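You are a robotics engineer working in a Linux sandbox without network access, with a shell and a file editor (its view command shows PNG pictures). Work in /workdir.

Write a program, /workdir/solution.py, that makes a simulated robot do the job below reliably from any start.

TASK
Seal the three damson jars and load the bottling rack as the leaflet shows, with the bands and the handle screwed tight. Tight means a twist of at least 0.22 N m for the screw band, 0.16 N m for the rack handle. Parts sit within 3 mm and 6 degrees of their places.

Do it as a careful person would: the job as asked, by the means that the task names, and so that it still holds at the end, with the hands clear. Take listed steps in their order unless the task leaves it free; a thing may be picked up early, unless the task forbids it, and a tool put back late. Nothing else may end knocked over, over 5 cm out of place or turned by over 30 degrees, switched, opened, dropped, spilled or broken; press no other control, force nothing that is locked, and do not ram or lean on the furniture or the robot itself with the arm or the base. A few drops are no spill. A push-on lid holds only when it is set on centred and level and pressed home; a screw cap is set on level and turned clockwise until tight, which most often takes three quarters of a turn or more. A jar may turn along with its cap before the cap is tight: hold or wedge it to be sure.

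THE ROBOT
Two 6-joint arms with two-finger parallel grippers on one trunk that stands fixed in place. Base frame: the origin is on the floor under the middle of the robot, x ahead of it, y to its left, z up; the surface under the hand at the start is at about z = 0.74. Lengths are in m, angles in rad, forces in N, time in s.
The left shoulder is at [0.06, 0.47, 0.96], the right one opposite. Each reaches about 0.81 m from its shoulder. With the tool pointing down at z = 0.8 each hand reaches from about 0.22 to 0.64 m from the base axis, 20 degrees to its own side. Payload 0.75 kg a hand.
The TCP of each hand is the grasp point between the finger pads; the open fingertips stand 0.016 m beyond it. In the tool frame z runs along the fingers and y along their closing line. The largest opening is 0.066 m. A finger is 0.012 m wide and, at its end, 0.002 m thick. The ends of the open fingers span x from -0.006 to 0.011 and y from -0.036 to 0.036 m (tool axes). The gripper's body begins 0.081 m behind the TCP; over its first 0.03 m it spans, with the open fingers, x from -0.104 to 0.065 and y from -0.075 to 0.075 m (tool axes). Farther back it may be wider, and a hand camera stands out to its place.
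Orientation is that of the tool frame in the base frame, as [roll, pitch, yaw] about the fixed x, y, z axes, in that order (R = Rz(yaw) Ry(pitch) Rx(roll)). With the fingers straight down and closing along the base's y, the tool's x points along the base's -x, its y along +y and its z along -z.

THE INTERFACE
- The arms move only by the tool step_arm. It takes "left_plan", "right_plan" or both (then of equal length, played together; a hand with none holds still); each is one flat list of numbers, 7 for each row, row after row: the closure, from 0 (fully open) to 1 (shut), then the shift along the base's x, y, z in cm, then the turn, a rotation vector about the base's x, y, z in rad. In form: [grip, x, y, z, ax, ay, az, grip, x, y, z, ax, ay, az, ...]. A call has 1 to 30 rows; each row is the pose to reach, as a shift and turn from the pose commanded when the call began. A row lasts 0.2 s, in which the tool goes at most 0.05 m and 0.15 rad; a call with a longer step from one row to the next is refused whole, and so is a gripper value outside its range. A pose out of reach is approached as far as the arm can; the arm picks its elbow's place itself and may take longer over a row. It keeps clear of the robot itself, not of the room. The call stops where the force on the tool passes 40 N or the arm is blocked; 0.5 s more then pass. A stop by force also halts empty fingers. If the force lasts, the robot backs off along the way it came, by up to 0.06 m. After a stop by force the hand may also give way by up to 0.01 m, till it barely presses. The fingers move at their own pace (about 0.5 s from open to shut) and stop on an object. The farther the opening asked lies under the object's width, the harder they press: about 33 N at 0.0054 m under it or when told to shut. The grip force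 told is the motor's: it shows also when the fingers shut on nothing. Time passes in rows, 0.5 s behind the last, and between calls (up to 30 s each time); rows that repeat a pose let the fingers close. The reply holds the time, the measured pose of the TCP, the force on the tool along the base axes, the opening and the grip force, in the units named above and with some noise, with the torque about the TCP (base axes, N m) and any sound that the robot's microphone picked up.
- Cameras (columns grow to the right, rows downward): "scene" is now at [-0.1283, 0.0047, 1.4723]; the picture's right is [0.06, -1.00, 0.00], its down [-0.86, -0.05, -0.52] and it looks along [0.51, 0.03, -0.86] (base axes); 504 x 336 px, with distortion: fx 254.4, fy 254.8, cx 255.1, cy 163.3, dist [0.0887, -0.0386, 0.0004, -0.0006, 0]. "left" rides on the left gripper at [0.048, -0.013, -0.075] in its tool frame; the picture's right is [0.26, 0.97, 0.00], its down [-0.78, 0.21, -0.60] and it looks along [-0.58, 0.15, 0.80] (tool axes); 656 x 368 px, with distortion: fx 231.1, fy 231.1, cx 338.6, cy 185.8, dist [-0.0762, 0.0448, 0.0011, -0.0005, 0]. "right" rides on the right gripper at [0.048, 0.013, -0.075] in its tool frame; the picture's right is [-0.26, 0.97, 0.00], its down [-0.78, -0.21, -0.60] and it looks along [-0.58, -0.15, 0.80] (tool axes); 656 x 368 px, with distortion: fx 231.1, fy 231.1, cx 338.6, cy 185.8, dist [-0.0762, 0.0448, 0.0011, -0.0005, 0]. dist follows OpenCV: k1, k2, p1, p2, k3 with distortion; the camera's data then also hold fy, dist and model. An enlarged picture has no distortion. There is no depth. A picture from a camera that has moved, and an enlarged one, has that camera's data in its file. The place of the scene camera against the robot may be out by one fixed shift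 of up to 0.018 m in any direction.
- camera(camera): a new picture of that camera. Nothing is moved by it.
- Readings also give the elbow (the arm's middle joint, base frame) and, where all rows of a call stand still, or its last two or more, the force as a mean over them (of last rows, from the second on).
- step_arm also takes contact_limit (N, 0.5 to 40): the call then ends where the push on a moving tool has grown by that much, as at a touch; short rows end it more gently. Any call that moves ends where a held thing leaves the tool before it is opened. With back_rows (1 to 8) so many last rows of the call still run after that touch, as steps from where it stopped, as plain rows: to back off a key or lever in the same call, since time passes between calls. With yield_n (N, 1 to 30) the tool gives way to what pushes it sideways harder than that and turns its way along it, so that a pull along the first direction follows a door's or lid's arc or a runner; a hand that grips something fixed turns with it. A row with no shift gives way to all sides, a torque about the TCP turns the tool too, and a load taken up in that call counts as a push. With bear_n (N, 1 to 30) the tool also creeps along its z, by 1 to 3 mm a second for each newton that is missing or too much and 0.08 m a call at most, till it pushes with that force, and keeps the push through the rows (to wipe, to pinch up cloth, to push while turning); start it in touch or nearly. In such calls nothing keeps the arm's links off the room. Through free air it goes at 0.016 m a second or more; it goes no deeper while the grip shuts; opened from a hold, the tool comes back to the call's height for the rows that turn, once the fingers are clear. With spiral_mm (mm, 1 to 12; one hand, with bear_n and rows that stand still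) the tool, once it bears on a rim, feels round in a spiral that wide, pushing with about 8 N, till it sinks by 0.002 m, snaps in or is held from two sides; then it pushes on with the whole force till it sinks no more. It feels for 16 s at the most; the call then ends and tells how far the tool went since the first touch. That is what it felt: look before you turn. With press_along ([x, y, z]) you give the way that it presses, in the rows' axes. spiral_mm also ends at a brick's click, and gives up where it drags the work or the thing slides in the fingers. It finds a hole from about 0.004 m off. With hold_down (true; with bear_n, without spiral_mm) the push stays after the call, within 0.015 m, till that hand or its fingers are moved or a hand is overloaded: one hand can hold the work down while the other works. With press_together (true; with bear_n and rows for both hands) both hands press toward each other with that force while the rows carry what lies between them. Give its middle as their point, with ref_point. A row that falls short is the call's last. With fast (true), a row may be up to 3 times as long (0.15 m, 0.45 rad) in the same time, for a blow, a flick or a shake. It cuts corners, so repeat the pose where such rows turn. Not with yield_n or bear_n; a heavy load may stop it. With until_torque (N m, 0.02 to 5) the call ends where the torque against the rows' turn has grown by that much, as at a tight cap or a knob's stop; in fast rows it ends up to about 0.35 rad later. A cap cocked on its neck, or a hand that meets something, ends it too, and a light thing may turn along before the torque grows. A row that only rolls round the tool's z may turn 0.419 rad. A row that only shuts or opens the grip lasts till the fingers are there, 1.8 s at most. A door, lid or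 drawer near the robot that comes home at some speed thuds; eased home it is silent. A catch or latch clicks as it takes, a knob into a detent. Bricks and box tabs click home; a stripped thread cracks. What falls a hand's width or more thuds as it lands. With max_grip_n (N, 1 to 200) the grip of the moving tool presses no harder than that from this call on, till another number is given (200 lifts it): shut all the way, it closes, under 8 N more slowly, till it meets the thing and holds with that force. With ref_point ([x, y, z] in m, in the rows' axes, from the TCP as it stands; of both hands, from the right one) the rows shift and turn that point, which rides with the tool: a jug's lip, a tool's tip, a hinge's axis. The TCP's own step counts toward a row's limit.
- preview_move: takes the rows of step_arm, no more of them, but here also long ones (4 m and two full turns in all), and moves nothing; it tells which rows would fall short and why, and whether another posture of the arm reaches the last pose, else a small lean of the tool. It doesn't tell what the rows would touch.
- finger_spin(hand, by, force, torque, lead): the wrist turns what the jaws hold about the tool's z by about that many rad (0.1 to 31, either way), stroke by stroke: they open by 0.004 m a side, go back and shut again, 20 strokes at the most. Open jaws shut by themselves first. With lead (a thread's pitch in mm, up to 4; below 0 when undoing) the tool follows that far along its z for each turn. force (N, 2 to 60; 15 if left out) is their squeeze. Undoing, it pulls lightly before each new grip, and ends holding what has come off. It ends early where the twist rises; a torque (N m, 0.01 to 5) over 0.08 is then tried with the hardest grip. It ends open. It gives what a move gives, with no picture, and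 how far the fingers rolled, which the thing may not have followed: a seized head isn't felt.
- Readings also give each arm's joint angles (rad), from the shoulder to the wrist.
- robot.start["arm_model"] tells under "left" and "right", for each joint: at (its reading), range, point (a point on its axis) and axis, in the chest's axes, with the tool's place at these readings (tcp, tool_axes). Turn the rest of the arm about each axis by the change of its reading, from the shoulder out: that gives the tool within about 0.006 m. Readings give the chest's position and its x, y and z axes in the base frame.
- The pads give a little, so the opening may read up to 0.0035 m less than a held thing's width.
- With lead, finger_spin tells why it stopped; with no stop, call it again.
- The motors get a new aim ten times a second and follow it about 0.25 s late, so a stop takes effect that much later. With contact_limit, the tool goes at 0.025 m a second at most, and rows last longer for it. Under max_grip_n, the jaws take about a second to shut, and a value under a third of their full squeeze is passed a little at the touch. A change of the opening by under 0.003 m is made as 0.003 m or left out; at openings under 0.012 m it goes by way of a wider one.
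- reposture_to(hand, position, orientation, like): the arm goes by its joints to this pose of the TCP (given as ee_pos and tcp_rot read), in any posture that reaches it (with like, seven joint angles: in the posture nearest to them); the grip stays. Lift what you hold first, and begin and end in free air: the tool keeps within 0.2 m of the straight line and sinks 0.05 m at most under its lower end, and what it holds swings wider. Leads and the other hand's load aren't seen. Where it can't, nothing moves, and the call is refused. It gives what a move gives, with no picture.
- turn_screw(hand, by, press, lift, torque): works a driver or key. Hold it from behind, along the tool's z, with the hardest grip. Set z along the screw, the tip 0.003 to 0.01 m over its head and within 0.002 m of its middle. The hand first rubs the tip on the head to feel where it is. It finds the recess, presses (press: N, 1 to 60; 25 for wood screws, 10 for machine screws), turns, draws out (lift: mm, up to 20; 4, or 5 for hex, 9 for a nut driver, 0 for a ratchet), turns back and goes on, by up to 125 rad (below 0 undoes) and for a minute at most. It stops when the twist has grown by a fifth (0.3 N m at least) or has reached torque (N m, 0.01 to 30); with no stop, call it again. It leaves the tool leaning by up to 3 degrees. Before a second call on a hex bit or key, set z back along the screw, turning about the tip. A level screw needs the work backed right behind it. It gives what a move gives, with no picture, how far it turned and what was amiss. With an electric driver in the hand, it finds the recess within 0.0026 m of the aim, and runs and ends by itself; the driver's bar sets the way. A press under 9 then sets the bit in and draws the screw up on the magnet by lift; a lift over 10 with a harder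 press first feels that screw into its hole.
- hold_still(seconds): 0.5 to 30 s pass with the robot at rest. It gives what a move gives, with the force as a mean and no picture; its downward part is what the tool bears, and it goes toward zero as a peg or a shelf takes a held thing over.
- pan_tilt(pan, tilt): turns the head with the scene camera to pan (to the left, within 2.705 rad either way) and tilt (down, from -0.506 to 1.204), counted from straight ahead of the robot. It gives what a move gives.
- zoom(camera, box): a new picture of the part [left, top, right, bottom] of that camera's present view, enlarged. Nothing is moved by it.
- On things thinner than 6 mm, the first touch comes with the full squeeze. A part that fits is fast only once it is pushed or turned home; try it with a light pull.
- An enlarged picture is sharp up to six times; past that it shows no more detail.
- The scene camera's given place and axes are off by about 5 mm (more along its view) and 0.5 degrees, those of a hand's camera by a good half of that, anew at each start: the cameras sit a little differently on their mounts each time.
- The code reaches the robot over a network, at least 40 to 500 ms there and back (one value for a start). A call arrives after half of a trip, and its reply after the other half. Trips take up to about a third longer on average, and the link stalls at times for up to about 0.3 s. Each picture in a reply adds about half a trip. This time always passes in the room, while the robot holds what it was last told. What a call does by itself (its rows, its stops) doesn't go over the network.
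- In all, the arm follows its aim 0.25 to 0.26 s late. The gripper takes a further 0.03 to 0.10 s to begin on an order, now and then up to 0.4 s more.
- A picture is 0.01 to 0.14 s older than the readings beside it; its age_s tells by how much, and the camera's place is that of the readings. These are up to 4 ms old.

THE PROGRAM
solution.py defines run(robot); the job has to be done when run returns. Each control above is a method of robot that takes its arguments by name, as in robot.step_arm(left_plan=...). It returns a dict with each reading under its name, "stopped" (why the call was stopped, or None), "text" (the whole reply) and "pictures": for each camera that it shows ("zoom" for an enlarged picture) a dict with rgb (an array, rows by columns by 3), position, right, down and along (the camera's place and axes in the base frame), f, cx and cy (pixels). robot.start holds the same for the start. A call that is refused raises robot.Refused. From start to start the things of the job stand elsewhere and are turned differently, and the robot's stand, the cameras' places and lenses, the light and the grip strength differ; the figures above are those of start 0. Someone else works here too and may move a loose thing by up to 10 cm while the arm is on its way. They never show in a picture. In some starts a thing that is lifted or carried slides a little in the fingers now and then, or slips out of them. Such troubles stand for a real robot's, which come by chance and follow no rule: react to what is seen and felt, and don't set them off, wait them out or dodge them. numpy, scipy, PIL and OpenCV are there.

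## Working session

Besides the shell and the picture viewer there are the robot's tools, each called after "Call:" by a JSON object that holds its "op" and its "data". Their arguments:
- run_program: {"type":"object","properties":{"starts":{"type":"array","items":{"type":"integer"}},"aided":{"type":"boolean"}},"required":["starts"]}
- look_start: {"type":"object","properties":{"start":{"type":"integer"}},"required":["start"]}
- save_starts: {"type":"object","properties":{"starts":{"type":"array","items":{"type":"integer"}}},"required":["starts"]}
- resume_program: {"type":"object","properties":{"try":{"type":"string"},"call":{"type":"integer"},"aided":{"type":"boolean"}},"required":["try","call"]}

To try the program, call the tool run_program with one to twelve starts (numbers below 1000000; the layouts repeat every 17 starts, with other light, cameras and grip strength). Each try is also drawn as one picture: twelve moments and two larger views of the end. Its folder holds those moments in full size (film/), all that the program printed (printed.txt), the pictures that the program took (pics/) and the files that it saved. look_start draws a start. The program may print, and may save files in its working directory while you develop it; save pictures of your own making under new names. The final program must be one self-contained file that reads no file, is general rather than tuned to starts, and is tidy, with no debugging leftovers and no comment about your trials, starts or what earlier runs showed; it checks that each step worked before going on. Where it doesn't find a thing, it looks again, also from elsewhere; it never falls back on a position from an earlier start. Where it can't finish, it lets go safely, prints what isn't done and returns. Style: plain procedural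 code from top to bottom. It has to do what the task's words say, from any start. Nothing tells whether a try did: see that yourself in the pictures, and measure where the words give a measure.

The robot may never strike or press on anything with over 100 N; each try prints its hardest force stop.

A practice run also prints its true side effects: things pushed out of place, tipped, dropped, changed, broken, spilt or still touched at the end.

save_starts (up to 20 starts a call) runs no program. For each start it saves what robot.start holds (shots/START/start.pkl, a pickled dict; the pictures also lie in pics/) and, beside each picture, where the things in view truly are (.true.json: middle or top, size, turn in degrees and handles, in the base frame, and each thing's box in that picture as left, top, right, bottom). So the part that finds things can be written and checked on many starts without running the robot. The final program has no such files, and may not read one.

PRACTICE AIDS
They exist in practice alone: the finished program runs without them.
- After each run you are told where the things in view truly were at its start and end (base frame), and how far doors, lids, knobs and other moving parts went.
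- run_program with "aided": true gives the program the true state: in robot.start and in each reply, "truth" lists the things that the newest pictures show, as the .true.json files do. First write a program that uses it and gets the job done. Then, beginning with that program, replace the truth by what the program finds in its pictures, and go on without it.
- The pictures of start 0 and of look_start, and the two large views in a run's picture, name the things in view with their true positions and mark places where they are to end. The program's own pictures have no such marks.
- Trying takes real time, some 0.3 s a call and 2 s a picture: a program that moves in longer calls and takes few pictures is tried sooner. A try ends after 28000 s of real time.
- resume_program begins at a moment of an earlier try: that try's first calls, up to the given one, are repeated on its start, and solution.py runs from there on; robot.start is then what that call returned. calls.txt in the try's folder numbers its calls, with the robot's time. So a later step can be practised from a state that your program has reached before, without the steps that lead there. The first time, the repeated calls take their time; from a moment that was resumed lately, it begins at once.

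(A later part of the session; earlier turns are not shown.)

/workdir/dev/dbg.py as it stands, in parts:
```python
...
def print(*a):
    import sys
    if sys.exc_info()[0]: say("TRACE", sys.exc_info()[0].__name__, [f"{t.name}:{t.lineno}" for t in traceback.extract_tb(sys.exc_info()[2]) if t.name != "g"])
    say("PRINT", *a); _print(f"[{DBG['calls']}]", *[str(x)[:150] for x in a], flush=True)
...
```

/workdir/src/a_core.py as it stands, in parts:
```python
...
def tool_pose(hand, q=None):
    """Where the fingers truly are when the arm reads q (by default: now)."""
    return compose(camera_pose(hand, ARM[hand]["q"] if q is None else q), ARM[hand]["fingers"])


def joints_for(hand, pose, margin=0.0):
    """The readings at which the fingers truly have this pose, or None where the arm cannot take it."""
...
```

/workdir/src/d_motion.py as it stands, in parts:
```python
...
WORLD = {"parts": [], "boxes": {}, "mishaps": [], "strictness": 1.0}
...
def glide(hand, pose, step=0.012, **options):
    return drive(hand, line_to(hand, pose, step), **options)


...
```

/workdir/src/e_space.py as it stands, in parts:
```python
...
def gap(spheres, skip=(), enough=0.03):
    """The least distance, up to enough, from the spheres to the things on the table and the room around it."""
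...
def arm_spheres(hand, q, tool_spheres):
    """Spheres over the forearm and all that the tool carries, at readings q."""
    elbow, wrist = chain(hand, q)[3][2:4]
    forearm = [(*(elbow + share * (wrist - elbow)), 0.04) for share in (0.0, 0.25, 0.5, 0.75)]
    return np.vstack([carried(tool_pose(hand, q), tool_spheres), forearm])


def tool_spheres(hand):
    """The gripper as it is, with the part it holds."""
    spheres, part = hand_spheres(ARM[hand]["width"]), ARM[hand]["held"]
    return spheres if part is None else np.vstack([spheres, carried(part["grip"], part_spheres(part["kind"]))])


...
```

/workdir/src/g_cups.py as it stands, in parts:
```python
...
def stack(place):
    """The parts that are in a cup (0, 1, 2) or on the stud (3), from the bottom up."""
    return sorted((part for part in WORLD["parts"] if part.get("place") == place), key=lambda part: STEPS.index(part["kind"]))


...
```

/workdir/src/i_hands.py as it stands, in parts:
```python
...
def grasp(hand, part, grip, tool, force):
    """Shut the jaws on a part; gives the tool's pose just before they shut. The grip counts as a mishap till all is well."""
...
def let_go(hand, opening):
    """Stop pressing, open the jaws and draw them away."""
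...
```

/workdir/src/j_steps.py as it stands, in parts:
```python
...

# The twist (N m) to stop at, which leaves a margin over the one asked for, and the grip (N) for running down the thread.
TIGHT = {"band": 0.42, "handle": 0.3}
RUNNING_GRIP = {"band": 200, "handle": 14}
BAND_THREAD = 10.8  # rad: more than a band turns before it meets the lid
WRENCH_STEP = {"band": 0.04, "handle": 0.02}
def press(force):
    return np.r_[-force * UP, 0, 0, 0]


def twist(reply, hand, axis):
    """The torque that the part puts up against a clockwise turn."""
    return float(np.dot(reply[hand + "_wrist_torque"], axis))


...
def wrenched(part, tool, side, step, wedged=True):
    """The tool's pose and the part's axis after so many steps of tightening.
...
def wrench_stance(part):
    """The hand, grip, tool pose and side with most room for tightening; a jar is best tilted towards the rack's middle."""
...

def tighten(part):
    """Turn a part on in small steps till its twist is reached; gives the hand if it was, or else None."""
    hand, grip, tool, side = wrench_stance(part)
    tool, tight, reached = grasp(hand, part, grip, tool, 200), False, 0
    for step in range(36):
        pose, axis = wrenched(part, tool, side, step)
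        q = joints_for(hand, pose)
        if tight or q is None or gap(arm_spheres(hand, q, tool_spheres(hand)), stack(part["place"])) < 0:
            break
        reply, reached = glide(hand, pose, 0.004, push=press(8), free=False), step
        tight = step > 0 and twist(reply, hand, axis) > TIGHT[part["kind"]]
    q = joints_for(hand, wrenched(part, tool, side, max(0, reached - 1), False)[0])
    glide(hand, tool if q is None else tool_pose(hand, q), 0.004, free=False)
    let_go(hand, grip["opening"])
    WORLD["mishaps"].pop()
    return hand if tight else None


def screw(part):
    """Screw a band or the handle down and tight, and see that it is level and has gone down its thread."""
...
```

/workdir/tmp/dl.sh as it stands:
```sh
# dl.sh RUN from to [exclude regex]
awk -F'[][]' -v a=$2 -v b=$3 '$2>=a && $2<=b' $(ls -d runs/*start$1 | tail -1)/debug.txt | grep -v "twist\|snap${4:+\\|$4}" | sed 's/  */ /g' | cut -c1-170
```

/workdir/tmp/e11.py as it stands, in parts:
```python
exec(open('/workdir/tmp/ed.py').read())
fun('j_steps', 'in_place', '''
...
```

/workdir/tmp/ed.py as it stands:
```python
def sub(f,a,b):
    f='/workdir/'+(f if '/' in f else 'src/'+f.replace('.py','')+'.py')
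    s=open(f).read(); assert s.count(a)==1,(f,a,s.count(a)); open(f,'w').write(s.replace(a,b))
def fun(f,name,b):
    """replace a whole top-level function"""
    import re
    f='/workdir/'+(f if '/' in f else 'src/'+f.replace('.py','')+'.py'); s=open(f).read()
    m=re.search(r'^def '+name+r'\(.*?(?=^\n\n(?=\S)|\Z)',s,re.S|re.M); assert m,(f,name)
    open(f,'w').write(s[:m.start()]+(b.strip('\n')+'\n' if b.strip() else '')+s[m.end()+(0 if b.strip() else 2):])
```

```bash
cd /workdir && cat > tmp/e12.py <<'EOF'
exec(open('/workdir/tmp/ed.py').read())
sub('j_steps', '''# The twist (N m) to stop at, which leaves a margin over the one asked for, and the grip (N) for running down the thread.
TIGHT = {"band": 0.42, "handle": 0.3}
RUNNING_GRIP = {"band": 200, "handle": 14}
''', '''# The twist (N m) to stop at, the least that will do, and over how many steps its mean is taken. The readings are noisy
# and hold the wrist's friction, hence the margins over the twists that are asked for.
TIGHT = {"band": (0.42, 0.42, 1), "handle": (0.34, 0.25, 3)}
RUNNING_GRIP = {"band": 200, "handle": 14}  # N
''')
fun('j_steps', 'tighten', '''
def tighten(part):
    """Turn a part on in small steps till its twist is reached; gives the hand if it was, or else None."""
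    hand, grip, tool, side = wrench_stance(part)
    (enough, least, count), twists, most = TIGHT[part["kind"]], [], 0.0
    tool = grasp(hand, part, grip, tool, 200)
    for step in range(36):
        pose, axis = wrenched(part, tool, side, step)
        q = joints_for(hand, pose)
        if most > enough or q is None or gap(arm_spheres(hand, q, tool_spheres(hand)), stack(part["place"])) < 0:
            break
        twists.append(twist(glide(hand, pose, 0.004, push=press(8), free=False), hand, axis))
        most = max(most, sum(twists[1:][-count:]) / count)
    q = joints_for(hand, wrenched(part, tool, side, max(0, len(twists) - 2), False)[0])
    glide(hand, tool if q is None else tool_pose(hand, q), 0.004, free=False)
    let_go(hand, grip["opening"])
    WORLD["mishaps"].pop()
    return hand if most > least else None
''')
EOF
python3 tmp/e12.py; grep "PLAN\|PRINT" runs/040_start184/debug.txt | cut -c1-140 | awk -F'[][]' '$2>900 || ($2>190 && $2<260)'; sh tmp/dl.sh 184 1000 1100 "cand\|jar good\|rack good" | grep -A26 "gripped handle" | tail -27
```

```text
[199] PLAN ring [505, -183, 769] tilt 46 err [2.2, 0.5, 2.1] t135 right lean 45 w 0.005 -> 2
[211] PRINT Trying again: the jaws have missed the ring.
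[235] PLAN ring [457, -272, 759] tilt 0 err [2.6, 0.0, 0.2] t0 right lean 35 w 0.005 -> 2
[935] PLAN handle [312, -148, 757] tilt 89 err [2.3, -1.0, 0.5] t88 right lean 65 w 0.034 -> (array([290.,   0., 740.]), array([0., 0., 1.])
[955] PLAN handle [287, 8, 809] tilt 1 err [0.3, -0.7, 1.6] t0 left lean 20 w 0.034 -> 3
[1231] PRINT Trying again: the handle does not go into its place.
[1257] PLAN handle [293, -1, 808] tilt 0 err [0.0, -0.9, 0.6] t0 left lean 10 w 0.034 -> 3
[1619] PLAN thermometer [166, 664, 758] tilt 85 err [-365.9, 850.6, -30.6] t180 left lean 35 w 0.042 -> 3
[1623] PRINT Trying again: the thermometer is not where it was.
[1645] PLAN thermometer [534, -186, 791] tilt 179 err [2.3, 0.5, 2.2] t180 right lean 128 w 0.0045 -> (array([ 330. , -132.9,  742.9]), arra
[1663] PLAN thermometer [330, -181, 752] tilt 76 err [2.0, -2.0, -0.0] t78 right lean 35 w 0.042 -> 3
[1699] PRINT done jjjHBBBlllrrrt t 3427.7 real 4048 cpu 234 pictures 229
```

```bash
cd /workdir && cat > tmp/s7.py <<'EOF'
import re,sys
run,a,b=sys.argv[1],int(sys.argv[2]),int(sys.argv[3]); cur=''
for l in open(f'runs/{run}/debug.txt'):
    m=re.match(r'\[(\d+)\] +(.*)',l)
    if not m or not a<=int(m[1])<=b: continue
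    t=re.sub(' +',' ',m[2]).replace('[ ','[')
    f=re.match(r'fit (v\d+) (\w+|held band) good (\S+) n \d+ motion \[(.*?)\] at \[(.*)\]',t)
    if f:
        if 'over' in cur: print(cur); cur=''
        cur+=f"{f[1]} {f[2][:2]} {f[3]} "+(f"@{f[5]} " if f[2]=='rack' else '')
    elif t.startswith('over'): cur+=('over ' if 'over' not in cur else '')+t[5:]
    elif t.startswith(('PRINT','SITS','PLAN','gripped')): print(cur) if cur else 0; cur=''; print(m[1],t[:130])
print(cur)
EOF
python3 tmp/s7.py 040_start184 955 1231 | cut -c1-200; python3 tmp/s7.py 040_start184 1257 1400 | cut -c1-200 | head -12
```

```text
v142 ha 0.81 
955 PLAN handle [287, 8, 809] tilt 1 err [0.3, -0.7, 1.6] t0 left lean 20 w 0.034 -> 3
v143 ha 0.71 v144 ha 0.72 
964 gripped handle [287, 9, 808] tilt 0 err [-0.4, -0.1, -0.5] t1 width 0.0334 force 32.8 off [-0.7 0.6 -0.1] moved [1. -0.7 0.5]
v145 ha 0.63 v145 ha 0.46 v145 ha 0.50 v145 ha 0.34 v145 ha 0.35 v145 ha 0.34 v145 ha 0.23 v145 ra 0.80 @457.9 40.9 757.6 v146 ha 0.66 v146 ra 0.74 @458.6 40.1 757.2 v147 ra 0.84 @458.5 40.1 757.  ove
v148 ha 0.69 v148 ra 0.79 @458.3 40.3 757.1 v149 ra 0.82 @458.2 40.5 757.1 over [0.8 -0.9 14.4][-0.6 -0.6 10.9][-0.6 -1.1 11. ]
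v150 ha 0.72 v150 ra 0.80 @458.7 40.5 757.5 v151 ra 0.83 @458.5 40.6 757.3 over [1.7 -1.2 15.1][0.4 -0.6 10.6][0.6 -1.1 10.7]
v152 ha 0.68 v152 ra 0.79 @458.5 40.2 757.2 v153 ra 0.83 @458.3 40.4 757.2 over [1. -0.4 15.2][0.1 0.2 10.8][0.6 -0.3 10.8]
v154 ha 0.67 v154 ra 0.81 @458.5 40.5 757.2 v155 ra 0.84 @458.6 40.6 757.1 over [0.5 -1.1 15.8][-0.7 0.6 11.1][-1.4 0.4 11.5]
v156 ha 0.71 v156 ra 0.74 @458.5 40.5 757.2 v157 ra 0.86 @458.3 40.5 757.1 over [1.2 -2. 16. ][-0. -1.2 10.9][0.8 -1.9 11.2]
v158 ha 0.74 v158 ra 0.78 @458.6 40.3 757.5 v159 ra 0.82 @458.5 40.3 757.3 over [2.8 -1. 16. ][1.9 0.1 10.7][2.1 0.6 10.8]
v160 ha 0.74 v160 ra 0.82 @458.4 40.4 757.3 v161 ra 0.82 @458.4 40.5 757.2 over [0.8 1.1 14.6][0.1 1.4 11. ][1. 1.3 11. ]
v162 ha 0.74 v162 ra 0.78 @458.3 40.4 757.2 v163 ra 0.82 @458.3 40.4 757.  over [1.6 0.2 15.7][0.5 1.6 11.1][0.6 1.3 11.6]
v164 ha 0.67 v164 ra 0.80 @458.5 40.4 757.2 v165 ra 0.91 @458.3 40.5 757.1 over [0.1 -0.2 15.7][-1.4 1.5 11.4][-0.7 1.3 10.8]
v166 ha 0.75 v166 ra 0.80 @458.5 40.2 757.1 v167 ra 0.83 @458.5 40.4 756.9 over [-0.2 -1. 15.2][-0.9 -0.2 11.2][-0.4 -0.8 11.2]
v168 ha 0.72 v168 ra 0.81 @458.6 40.5 757.2 v169 ra 0.84 @458.4 40.5 757.1 over [0.3 -2.1 15.8][-1.1 -1. 11. ][-1. -0.8 11. ]
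v170 ha 0.72 v170 ra 0.78 @458.4 40.2 757.4 v171 ra 0.85 @458.4 40.2 757.2 over [0.8 -2. 13.7][1.1 -1.8 10.6][1.1 -2.6 10.6]
v172 ha 0.73 v172 ra 0.82 @458.4 40.2 757.3 v173 ra 0.85 @458.2 40.3 757.1 over [1.8 -2. 15.1][1.6 -1.2 11.2][1.5 -1.6 11.2]
1231 PRINT Trying again: the handle does not go into its place.

v176 ra 0.79 @458. 40.5 757.  v176 ha 0.84 v176 th 0.00 
1257 PLAN handle [293, -1, 808] tilt 0 err [0.0, -0.9, 0.6] t0 left lean 10 w 0.034 -> 3
v177 ha 0.75 v178 ha 0.71 
1267 gripped handle [293, 0, 808] tilt 0 err [-1.5, -1.0, -0.4] t1 width 0.0334 force 33.1 off [0.5 -0.2 0.8] moved [-0.3 0.1 0.1]
v179 ha 0.69 v179 ra 0.79 @458.3 40.5 757.6 v180 ha 0.69 v180 ra 0.79 @458.1 40.7 757.3 v181 ra 0.83 @458. 40.7 757.2 over [0.8 -0.8 14.5][-0. -0. 10.7][1.2 -0.6 10.4]
v182 ha 0.75 v182 ra 0.81 @457.9 41.6 757.4 v183 ra 0.84 @458.2 41.1 757.2 over [2.3 -2.4 15.7][1.1 -1.1 12.2][1.6 -1.3 13. ]
v184 ha 0.66 v184 ra 0.76 @457.9 40.7 757.6 v185 ra 0.82 @457.9 40.8 757.4 over [1. -0.5 14.9][-0.2 0.7 10.2][-1.2 1.2 10.7]
v186 ha 0.69 v186 ra 0.82 @458.2 41.2 758.1 v187 ra 0.79 @458.2 41.1 757.8 over [0.9 -0.5 15.6][0.7 0.1 10. ][1.9 -1. 9.9]
v188 ha 0.69 v188 ra 0.77 @458.1 40.9 757.5 v189 ra 0.81 @458.1 40.9 757.3 over [0.2 -0.8 14. ][-0.4 -0.1 10.5][-0.6 0.3 10.4]
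v190 ha 0.68 v190 ra 0.79 @458.2 40.7 757.4 v191 ra 0.83 @458.2 40.7 757.3 
```

```bash
cd /workdir && ls && wc -l src/*.py && ls bak runs | tail -40
```

```text
__pycache__
bak
build.sh
dev
pics
runs
shots
solution.py
src
start0
tmp
   181 src/a_core.py
   300 src/c_vision.py
   182 src/d_motion.py
   155 src/e_space.py
   197 src/f_look.py
    61 src/g_cups.py
   392 src/g_find.py
   270 src/h_plan.py
   292 src/i_hands.py
   298 src/j_steps.py
    88 src/k_main.py
  2416 total
035_start111
035_start113
035_start117
035_start118
036_start121
036_start122
036_start124
036_start125
036_start126
036_start127
036_start129
036_start131
036_start132
036_start133
036_start134
036_start135
038_start137
038_start138
038_start139
038_start140
038_start143
038_start144
038_start148
038_start150
039_start138
039_start139
039_start145
039_start150
039_start155
039_start156
039_start162
039_start167
040_start170
040_start172
040_start173
040_start174
040_start176
040_start182
040_start183
040_start184
```

```bash
cd /workdir && cat src/j_steps.py
```

```text
# ---------------------------------------------------------------- putting parts in their places

# How far (m) a part may be off its seat's middle and still go in.
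PLAY = {"jar": 0.002, "lid": 0.001, "band": 0.0012, "handle": 0.0006, "thermometer": 0.0015}
# Where it is tried, one after the other, in units of that play.
TRIES = [np.zeros(3)] * 2 + [r * heading(a) for r, n in ((1.1, 4), (2.0, 8)) for a in np.arange(n) * 2 * np.pi / n]
JIGGLES = [np.zeros(3)] + [0.0025 * heading(a) for a in np.arange(7) * 4 * np.pi / 7]


def foot_of(place):
    """Points round a place in the rack, whose picture shows enough of the rack to locate it."""
    p, R = WORLD["rack"]["pose"]
    return p + R @ PLACES[place] + lattice([-40, 40], [-40, 40], [0, 26])


def see_seat(view, kind, place):
    """Locate the rack and then, more exactly, the part that one of this kind goes on; tells whether it is found."""
    base, by_rack = base_of(kind, place), see_rack(view)
    if base is WORLD["rack"]:
        return by_rack
    if by_rack:
        return refit(view, base, 0.003, [0.0015, 0.0015, 0.0006] + [0.004] * 3, 0.0007) or kind in FLAT
    return refit(view, base, 0.008, [0.004, 0.004, 0.001] + [0.004] * 3, 0.0007)


def look_over(hand, place, tool, rises, close=False):
    """Hold the part over its seat, by one of the rises, and see both; gives the tool pose that seats it."""
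    part = ARM[hand]["held"]
    kind, base = part["kind"], base_of(part["kind"], place)
    rim, foot = seat_of(kind, place)[0] + DEPTH[kind] * UP, foot_of(place)
    for look in ((rises, base, rim, 0.018 if close else 0.05), (rises + 0.04, WORLD["rack"], foot.mean(0), 0.1)):
        look_from(hand, tool, *look)
        view = check_grip(hand, np.vstack([foot, rim + lattice([-35, 35], [-35, 35], 0)]))
        if see_seat(view, kind, place):
            break
    else:
        raise RuntimeError(f"the {base['kind']} is not where it was")
    if close:
        rim = seat_of(kind, place)[0] + DEPTH[kind] * UP
        ends = np.array([rim, part["pose"][0]])[:, None] + lattice([-18, 18], [-18, 18], [-14, 10])
        view = hand_view(hand, ends.reshape(-1, 3))
        refit(view, base, 0.0, [0.001, 0.001, 0.0002, 0.0005, 0.0005, 0.002], 0.0005)
        see_foot(view)
    tool = tool_for(hand, seat_of(kind, place), tool, [part] + stack(place))
    if tool is None:
        raise RuntimeError(f"the {kind} cannot be put in as it lies in the fingers")
    return tool


def lower(hand, tool, seat):
    """Lower the held part into its seat; tells whether it has got down.

    It passes the rim by the shoulder alone, whose scatter does not take it off its way. A band that is over the lid may
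    still catch on the ring, and is jiggled past it.
    """
    arm, kind = ARM[hand], ARM[hand]["held"]["kind"]
    foot, rim, slack = arm["held"]["grip"][0], DEPTH[kind], [PLAY[kind] / 3, PLAY[kind] / 3, 0.002, 0.02]
    travel(hand, reachable(hand, shifted(tool, (rim + 0.009) * UP)))
    way = jacobian(hand, arm["q"], foot)[:3, 1]
    settle(hand, shifted(tool, rim * UP + 0.005 * way / way[2]), foot, slack, 24, way / way[2])
    passed = rim - (0.005 if kind == "band" else 0.002)
    over, stalls = height_over(hand, seat) - passed, 0
    while over > 0 and stalls < 2:
        depth = min(over + 0.002, 0.0045 if stalls else 0.009)
        drive(hand, [arm["q"] - np.eye(6)[1] * share * depth / way[2] for share in (0.4, 0.7, 1)], free=False)
        before, over = over, height_over(hand, seat) - passed
        stalls += before - over < 0.7 * depth
    for offset in [] if over > 0 else JIGGLES if kind == "band" else JIGGLES[:1]:
        glide(hand, shifted(tool, offset - 0.002 * UP), 0.004, free=False)
        if height_over(hand, seat) < (0.012 if kind == "jar" else 0.003):
            return True
    return False


def in_place(part, place):
    """Whether a part is level and down in its seat, where the seat itself centres it."""
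    off = part["pose"][0] - seat_of(part["kind"], place)[0]
    return norm(off[:2]) < 0.007 and off[2] < 0.0035 and angle(part["pose"][1][:, 2], UP) < 0.09


def hold_over_lip(hand, tool, place):
    """A ring is let go just over its jar's lip, since the finger inside it cannot follow it down."""
    lip = base_of("ring", place)["pose"][0][2] + HEIGHT["jar"]
    tool = shifted(tool, (lip + 0.0007 - TABLE - headroom(carried(tool, tool_spheres(hand)))) * UP)
    glide(hand, shifted(tool, 0.006 * UP))
    settle(hand, tool, ARM[hand]["held"]["grip"][0], [0.0003, 0.0003, 0.0015, 0.02], 12)


def sits(hand, part, place):
    """Look whether a part that was let go sits level and centred in its place."""
    kind = part["kind"]
    part["pose"] = seat = seat_of(kind, place)
    top = seat[0] + HEIGHT[kind] * UP
    if in_sight(hand, ARM[hand]["q"], kind, seat, top) < 0.75:
        look_from(hand, tool_pose(hand), (0.0, 0.025), part, top)
    view = hand_view(hand, np.vstack([surroundings(kind, seat, 0.015), foot_of(place)]))
    see_rack(view)
    part["pose"], sway = seat_of(kind, place), 0.005 if kind == "jar" else 0.08
    if not refit(view, part, 0.003 if kind == "jar" else 0.007, [0.003] * 3 + [sway] * 3, 0.001, 0.3 * (kind in FLAT)):
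        raise RuntimeError(f"the {kind} is not seen in its place")
    return in_place(part, place)


def centre_ring(ring, place):
    """Push a ring that hangs on its jar's lip to the middle, between the jaws, so that it drops; gives the hand."""
    jar, off = base_of("ring", place), unit((ring["pose"][0] - seat_of("ring", place)[0]) * [1, 1, 0])
    choices, spheres = [], hand_spheres(MAX_OPENING)
    for hand, grip, spin in itertools.product(SIDE, grips("jar"), spins(jar["pose"])):
        grip = dict(grip, pose=shifted(grip["pose"], -0.009 * grip["pose"][1][:, 2]))
        tool = tool_at(jar["pose"], grip, spin)
        cost = stance_cost(hand, tool, spheres, [ring] + stack(place)) + abs(grip["lean"]) - 8 * abs(tool[1][:, 1] @ off)
        choices.append((cost, hand, grip, tool))
    cost, hand, grip, tool = min(choices, key=lambda choice: choice[0])
    if cost == np.inf:
        raise RuntimeError("the ring cannot be centred")
    park(OTHER[hand])
    set_jaws(hand, MAX_OPENING)
    travel(hand, reachable(hand, shifted(tool, 0.035 * way_out(tool))))
    before = jar["pose"][0]
    see_rack(hand_view(hand, foot_of(place)))
    if close_in(hand, shifted(tool, jar["pose"][0] - before), grip["pad"]) < 5:
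        set_jaws(hand, 0.05, 10)
    let_go(hand, MAX_OPENING)
    return hand


def accept(hand, part, place):
    """Note a part as done if it sits in its place, or can be made to."""
    for attempt in range(5 if part["kind"] == "ring" else 1):
        if sits(centre_ring(part, place) if attempt else hand, part, place):
            part.update(place=place, done=True)
            return True
    return False


def put_in(hand, place):
    """Put the held part in its place, let go and check it."""
    part = ARM[hand]["held"]
    kind = part["kind"]
    tool = stance(hand, seat_of(kind, place), part["hold"], [part] + stack(place), DEPTH[kind] + 0.015)
    if BASE[kind] == "rack":
        tool = look_over(hand, place, tool, np.array([0.11, 0.13]) - SEAT[kind])
    for offset in TRIES:
        rises = DEPTH[kind] + np.array([0.01, 0.02] if kind in LONG else [0.018, 0.035, 0.055])
        tool = look_over(hand, place, tool, rises, kind in LONG)
        if kind == "ring":
            hold_over_lip(hand, tool, place)
            break
        if lower(hand, shifted(tool, PLAY[kind] * offset), seat_of(kind, place)):
            if kind == "jar" or check_grip(hand, needed=False) and in_place(part, place):
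                break
        glide(hand, shifted(tool, (DEPTH[kind] + 0.008) * UP), 0.004, free=False)
    else:
        raise RuntimeError(f"the {kind} does not go into its place")
    let_go(hand, part["hold"]["opening"])
    if not accept(hand, part, place):
        raise RuntimeError(f"the {kind} does not sit right")


def shows(view, kind, place):
    """Whether the head's view has this kind's colour, if it has one, in a place; a lid shows by hiding its ring."""
    if kind == "lid":
        return not shows(view, "ring", place)
    others = [other for other in others_than(*stack(place)) if other[0] == kind]
    inside = silhouette(view, [(kind, seat_of(kind, place))]) & ~view["mask"] & ~silhouette(view, others)
    return kind not in colours(view) or colours(view)[kind][inside].sum() > 0.12 * inside.sum()


def adopt(view, kind):
    """Have a close look at the places that are thought to be empty, but may hold a missing part of this kind."""
    for place in open_places(kind):
        if missing(kind) and shows(view, kind, place):
            part = {"kind": kind, "pose": seat_of(kind, place)}
            WORLD["parts"].append(part)
            top = part["pose"][0] + HEIGHT[kind] * UP
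            choices = [(hand, q) for hand in SIDE for q in viewpoints(hand, top, 0.17, 0.115)]
            hand, q = min(choices, key=lambda choice: posture_cost(choice[1]))
            park(OTHER[hand])
            travel(hand, q)
            try:
                accept(hand, part, place)
            except RuntimeError:
                forget(part)
                back_off()


# ---------------------------------------------------------------- screwing tight

# The twist (N m) to stop at, the least that will do, and over how many steps its mean is taken. The readings are noisy
# and hold the wrist's friction, hence the margins over the twists that are asked for.
TIGHT = {"band": (0.42, 0.42, 1), "handle": (0.34, 0.25, 3)}
RUNNING_GRIP = {"band": 200, "handle": 14}  # N
BAND_THREAD = 10.8  # rad: more than a band turns before it meets the lid
WRENCH_STEP = {"band": 0.04, "handle": 0.02}


def press(force):
    return np.r_[-force * UP, 0, 0, 0]


def twist(reply, hand, axis):
    """The torque that the part puts up against a clockwise turn."""
    return float(np.dot(reply[hand + "_wrist_torque"], axis))


def strokes(part):
    """For each hand and grip that can turn a seated part, the tool poses of its longest stroke; the best first."""
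    kind, skip, pose = part["kind"], stack(part["place"]), (part["pose"][0], EYE)
    for bend, least in ((STEADY_BEND, 7), (0.0, 4)):
        found = [(hand, grip, best_stroke(hand, pose, grip, skip, bend)) for hand in SIDE for grip in grips(kind)
                 if 0 <= grip["lean"] < 0.8 and grip["cost"] < 1]
        found = [stroke for stroke in found if len(stroke[2]) >= least]
        if found:
            return sorted(found, key=lambda one: -len(one[2]) * (1 - one[1]["lean"]) * 0.6 ** mishaps(kind, *one[:2]))
    raise RuntimeError(f"the {kind} cannot be turned")


def run_down(part, most):
    """Turn a part on by one stroke, of most rad at the most; gives how far, and whether the twist has risen."""
    hand, grip, tools = strokes(part)[0]
    tool = grasp(hand, part, grip, tools[0], RUNNING_GRIP[part["kind"]])
    centre, turned, risen = part["pose"][0], 0.0, False
    for steps in np.array_split(np.arange(1, len(tools)), (len(tools) + 2) // 4):
        level = shifted(tool, (tool_pose(hand)[0] - tool[0]) * UP)
        path = [joints_for(hand, moved(level, centre, np.r_[0, 0, 0, -step * STROKE_STEP * UP])) for step in steps]
        if turned > most or risen or any(q is None for q in path):
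            break
        risen = twist(drive(hand, path, press(4), free=False), hand, UP) > 0.12 + 0.3 * grip["lean"]
        turned = steps[-1] * STROKE_STEP
    let_go(hand, grip["opening"])
    WORLD["mishaps"].pop()
    return turned, risen


def wrenched(part, tool, side, step, wedged=True):
    """The tool's pose and the part's axis after so many steps of tightening.

    A jar would turn along with its band, so it is tilted towards one of the jaws (side) till it wedges in its cup.
    """
    pivot = np.r_[part["pose"][0][:2], TABLE + 0.015]
    tilt = np.radians(min(10.5 + 0.3 * step, 15)) if wedged and part["kind"] == "band" else 0.0
    hinge = side * unit(cross(UP, rz(-0.3) @ tool[1][:, 1]))
    pose = moved(tool, pivot, np.r_[0, 0, 0, -step * WRENCH_STEP[part["kind"]] * UP])
    return moved(pose, pivot, np.r_[0.03 * np.sin(min(tilt, 0.12)) * UP, tilt * hinge]), turn(tilt * hinge) @ UP


def wrench_stance(part):
    """The hand, grip, tool pose and side with most room for tightening; a jar is best tilted towards the rack's middle."""
    inward, skip, choices = (WORLD["rack"]["pose"][0] - part["pose"][0]) * [1, 1, 0], stack(part["place"]), []
    for hand, grip, tools in strokes(part)[:4]:
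        spheres = hand_spheres(grip["width"])
        for tool, side in itertools.product(tools[1:-1], (1, -1)):
            costs = [stance_cost(hand, wrenched(part, tool, side, step)[0], spheres, skip, rise=0.005) for step in (0, 8, 16, 24)]
            toward = side * rz(-0.3) @ tool[1][:, 1] @ inward / norm(CUPS[0])
            cost = np.minimum(costs, [np.inf, 24, 12, 6]).mean()
            choices.append((cost + 2 * grip["lean"] - toward + mishaps(part["kind"], hand, grip), hand, grip, tool, side))
    cost, *best = min(choices, key=lambda choice: choice[0])
    if cost == np.inf:
        raise RuntimeError(f"the {part['kind']} cannot be tightened")
    return best


def tighten(part):
    """Turn a part on in small steps till its twist is reached; gives the hand if it was, or else None."""
    hand, grip, tool, side = wrench_stance(part)
    (enough, least, count), twists, most = TIGHT[part["kind"]], [], 0.0
    tool = grasp(hand, part, grip, tool, 200)
    for step in range(36):
        pose, axis = wrenched(part, tool, side, step)
        q = joints_for(hand, pose)
        if most > enough or q is None or gap(arm_spheres(hand, q, tool_spheres(hand)), stack(part["place"])) < 0:
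            break
        twists.append(twist(glide(hand, pose, 0.004, push=press(8), free=False), hand, axis))
        most = max(most, sum(twists[1:][-count:]) / count)
    q = joints_for(hand, wrenched(part, tool, side, max(0, len(twists) - 2), False)[0])
    glide(hand, tool if q is None else tool_pose(hand, q), 0.004, free=False)
    let_go(hand, grip["opening"])
    WORLD["mishaps"].pop()
    return hand if most > least else None


def screw(part):
    """Screw a band or the handle down and tight, and see that it is level and has gone down its thread."""
    kind, place = part["kind"], part["place"]
    left = BAND_THREAD if kind == "band" else 40.0
    for _ in range(16):
        turned, risen = run_down(part, left)
        left -= turned
        if risen or left < 0.2:
            hand, left = tighten(part), max(left, 2.5)
            if hand and not sits(hand, part, place):
                raise RuntimeError(f"the {kind} sits askew")
            if hand and (kind == "handle" or part["pose"][0][2] < seat_of(kind, place)[0][2] - 0.002):
                part["tight"] = True
                return
    raise RuntimeError(f"the {kind} does not get tight")
```

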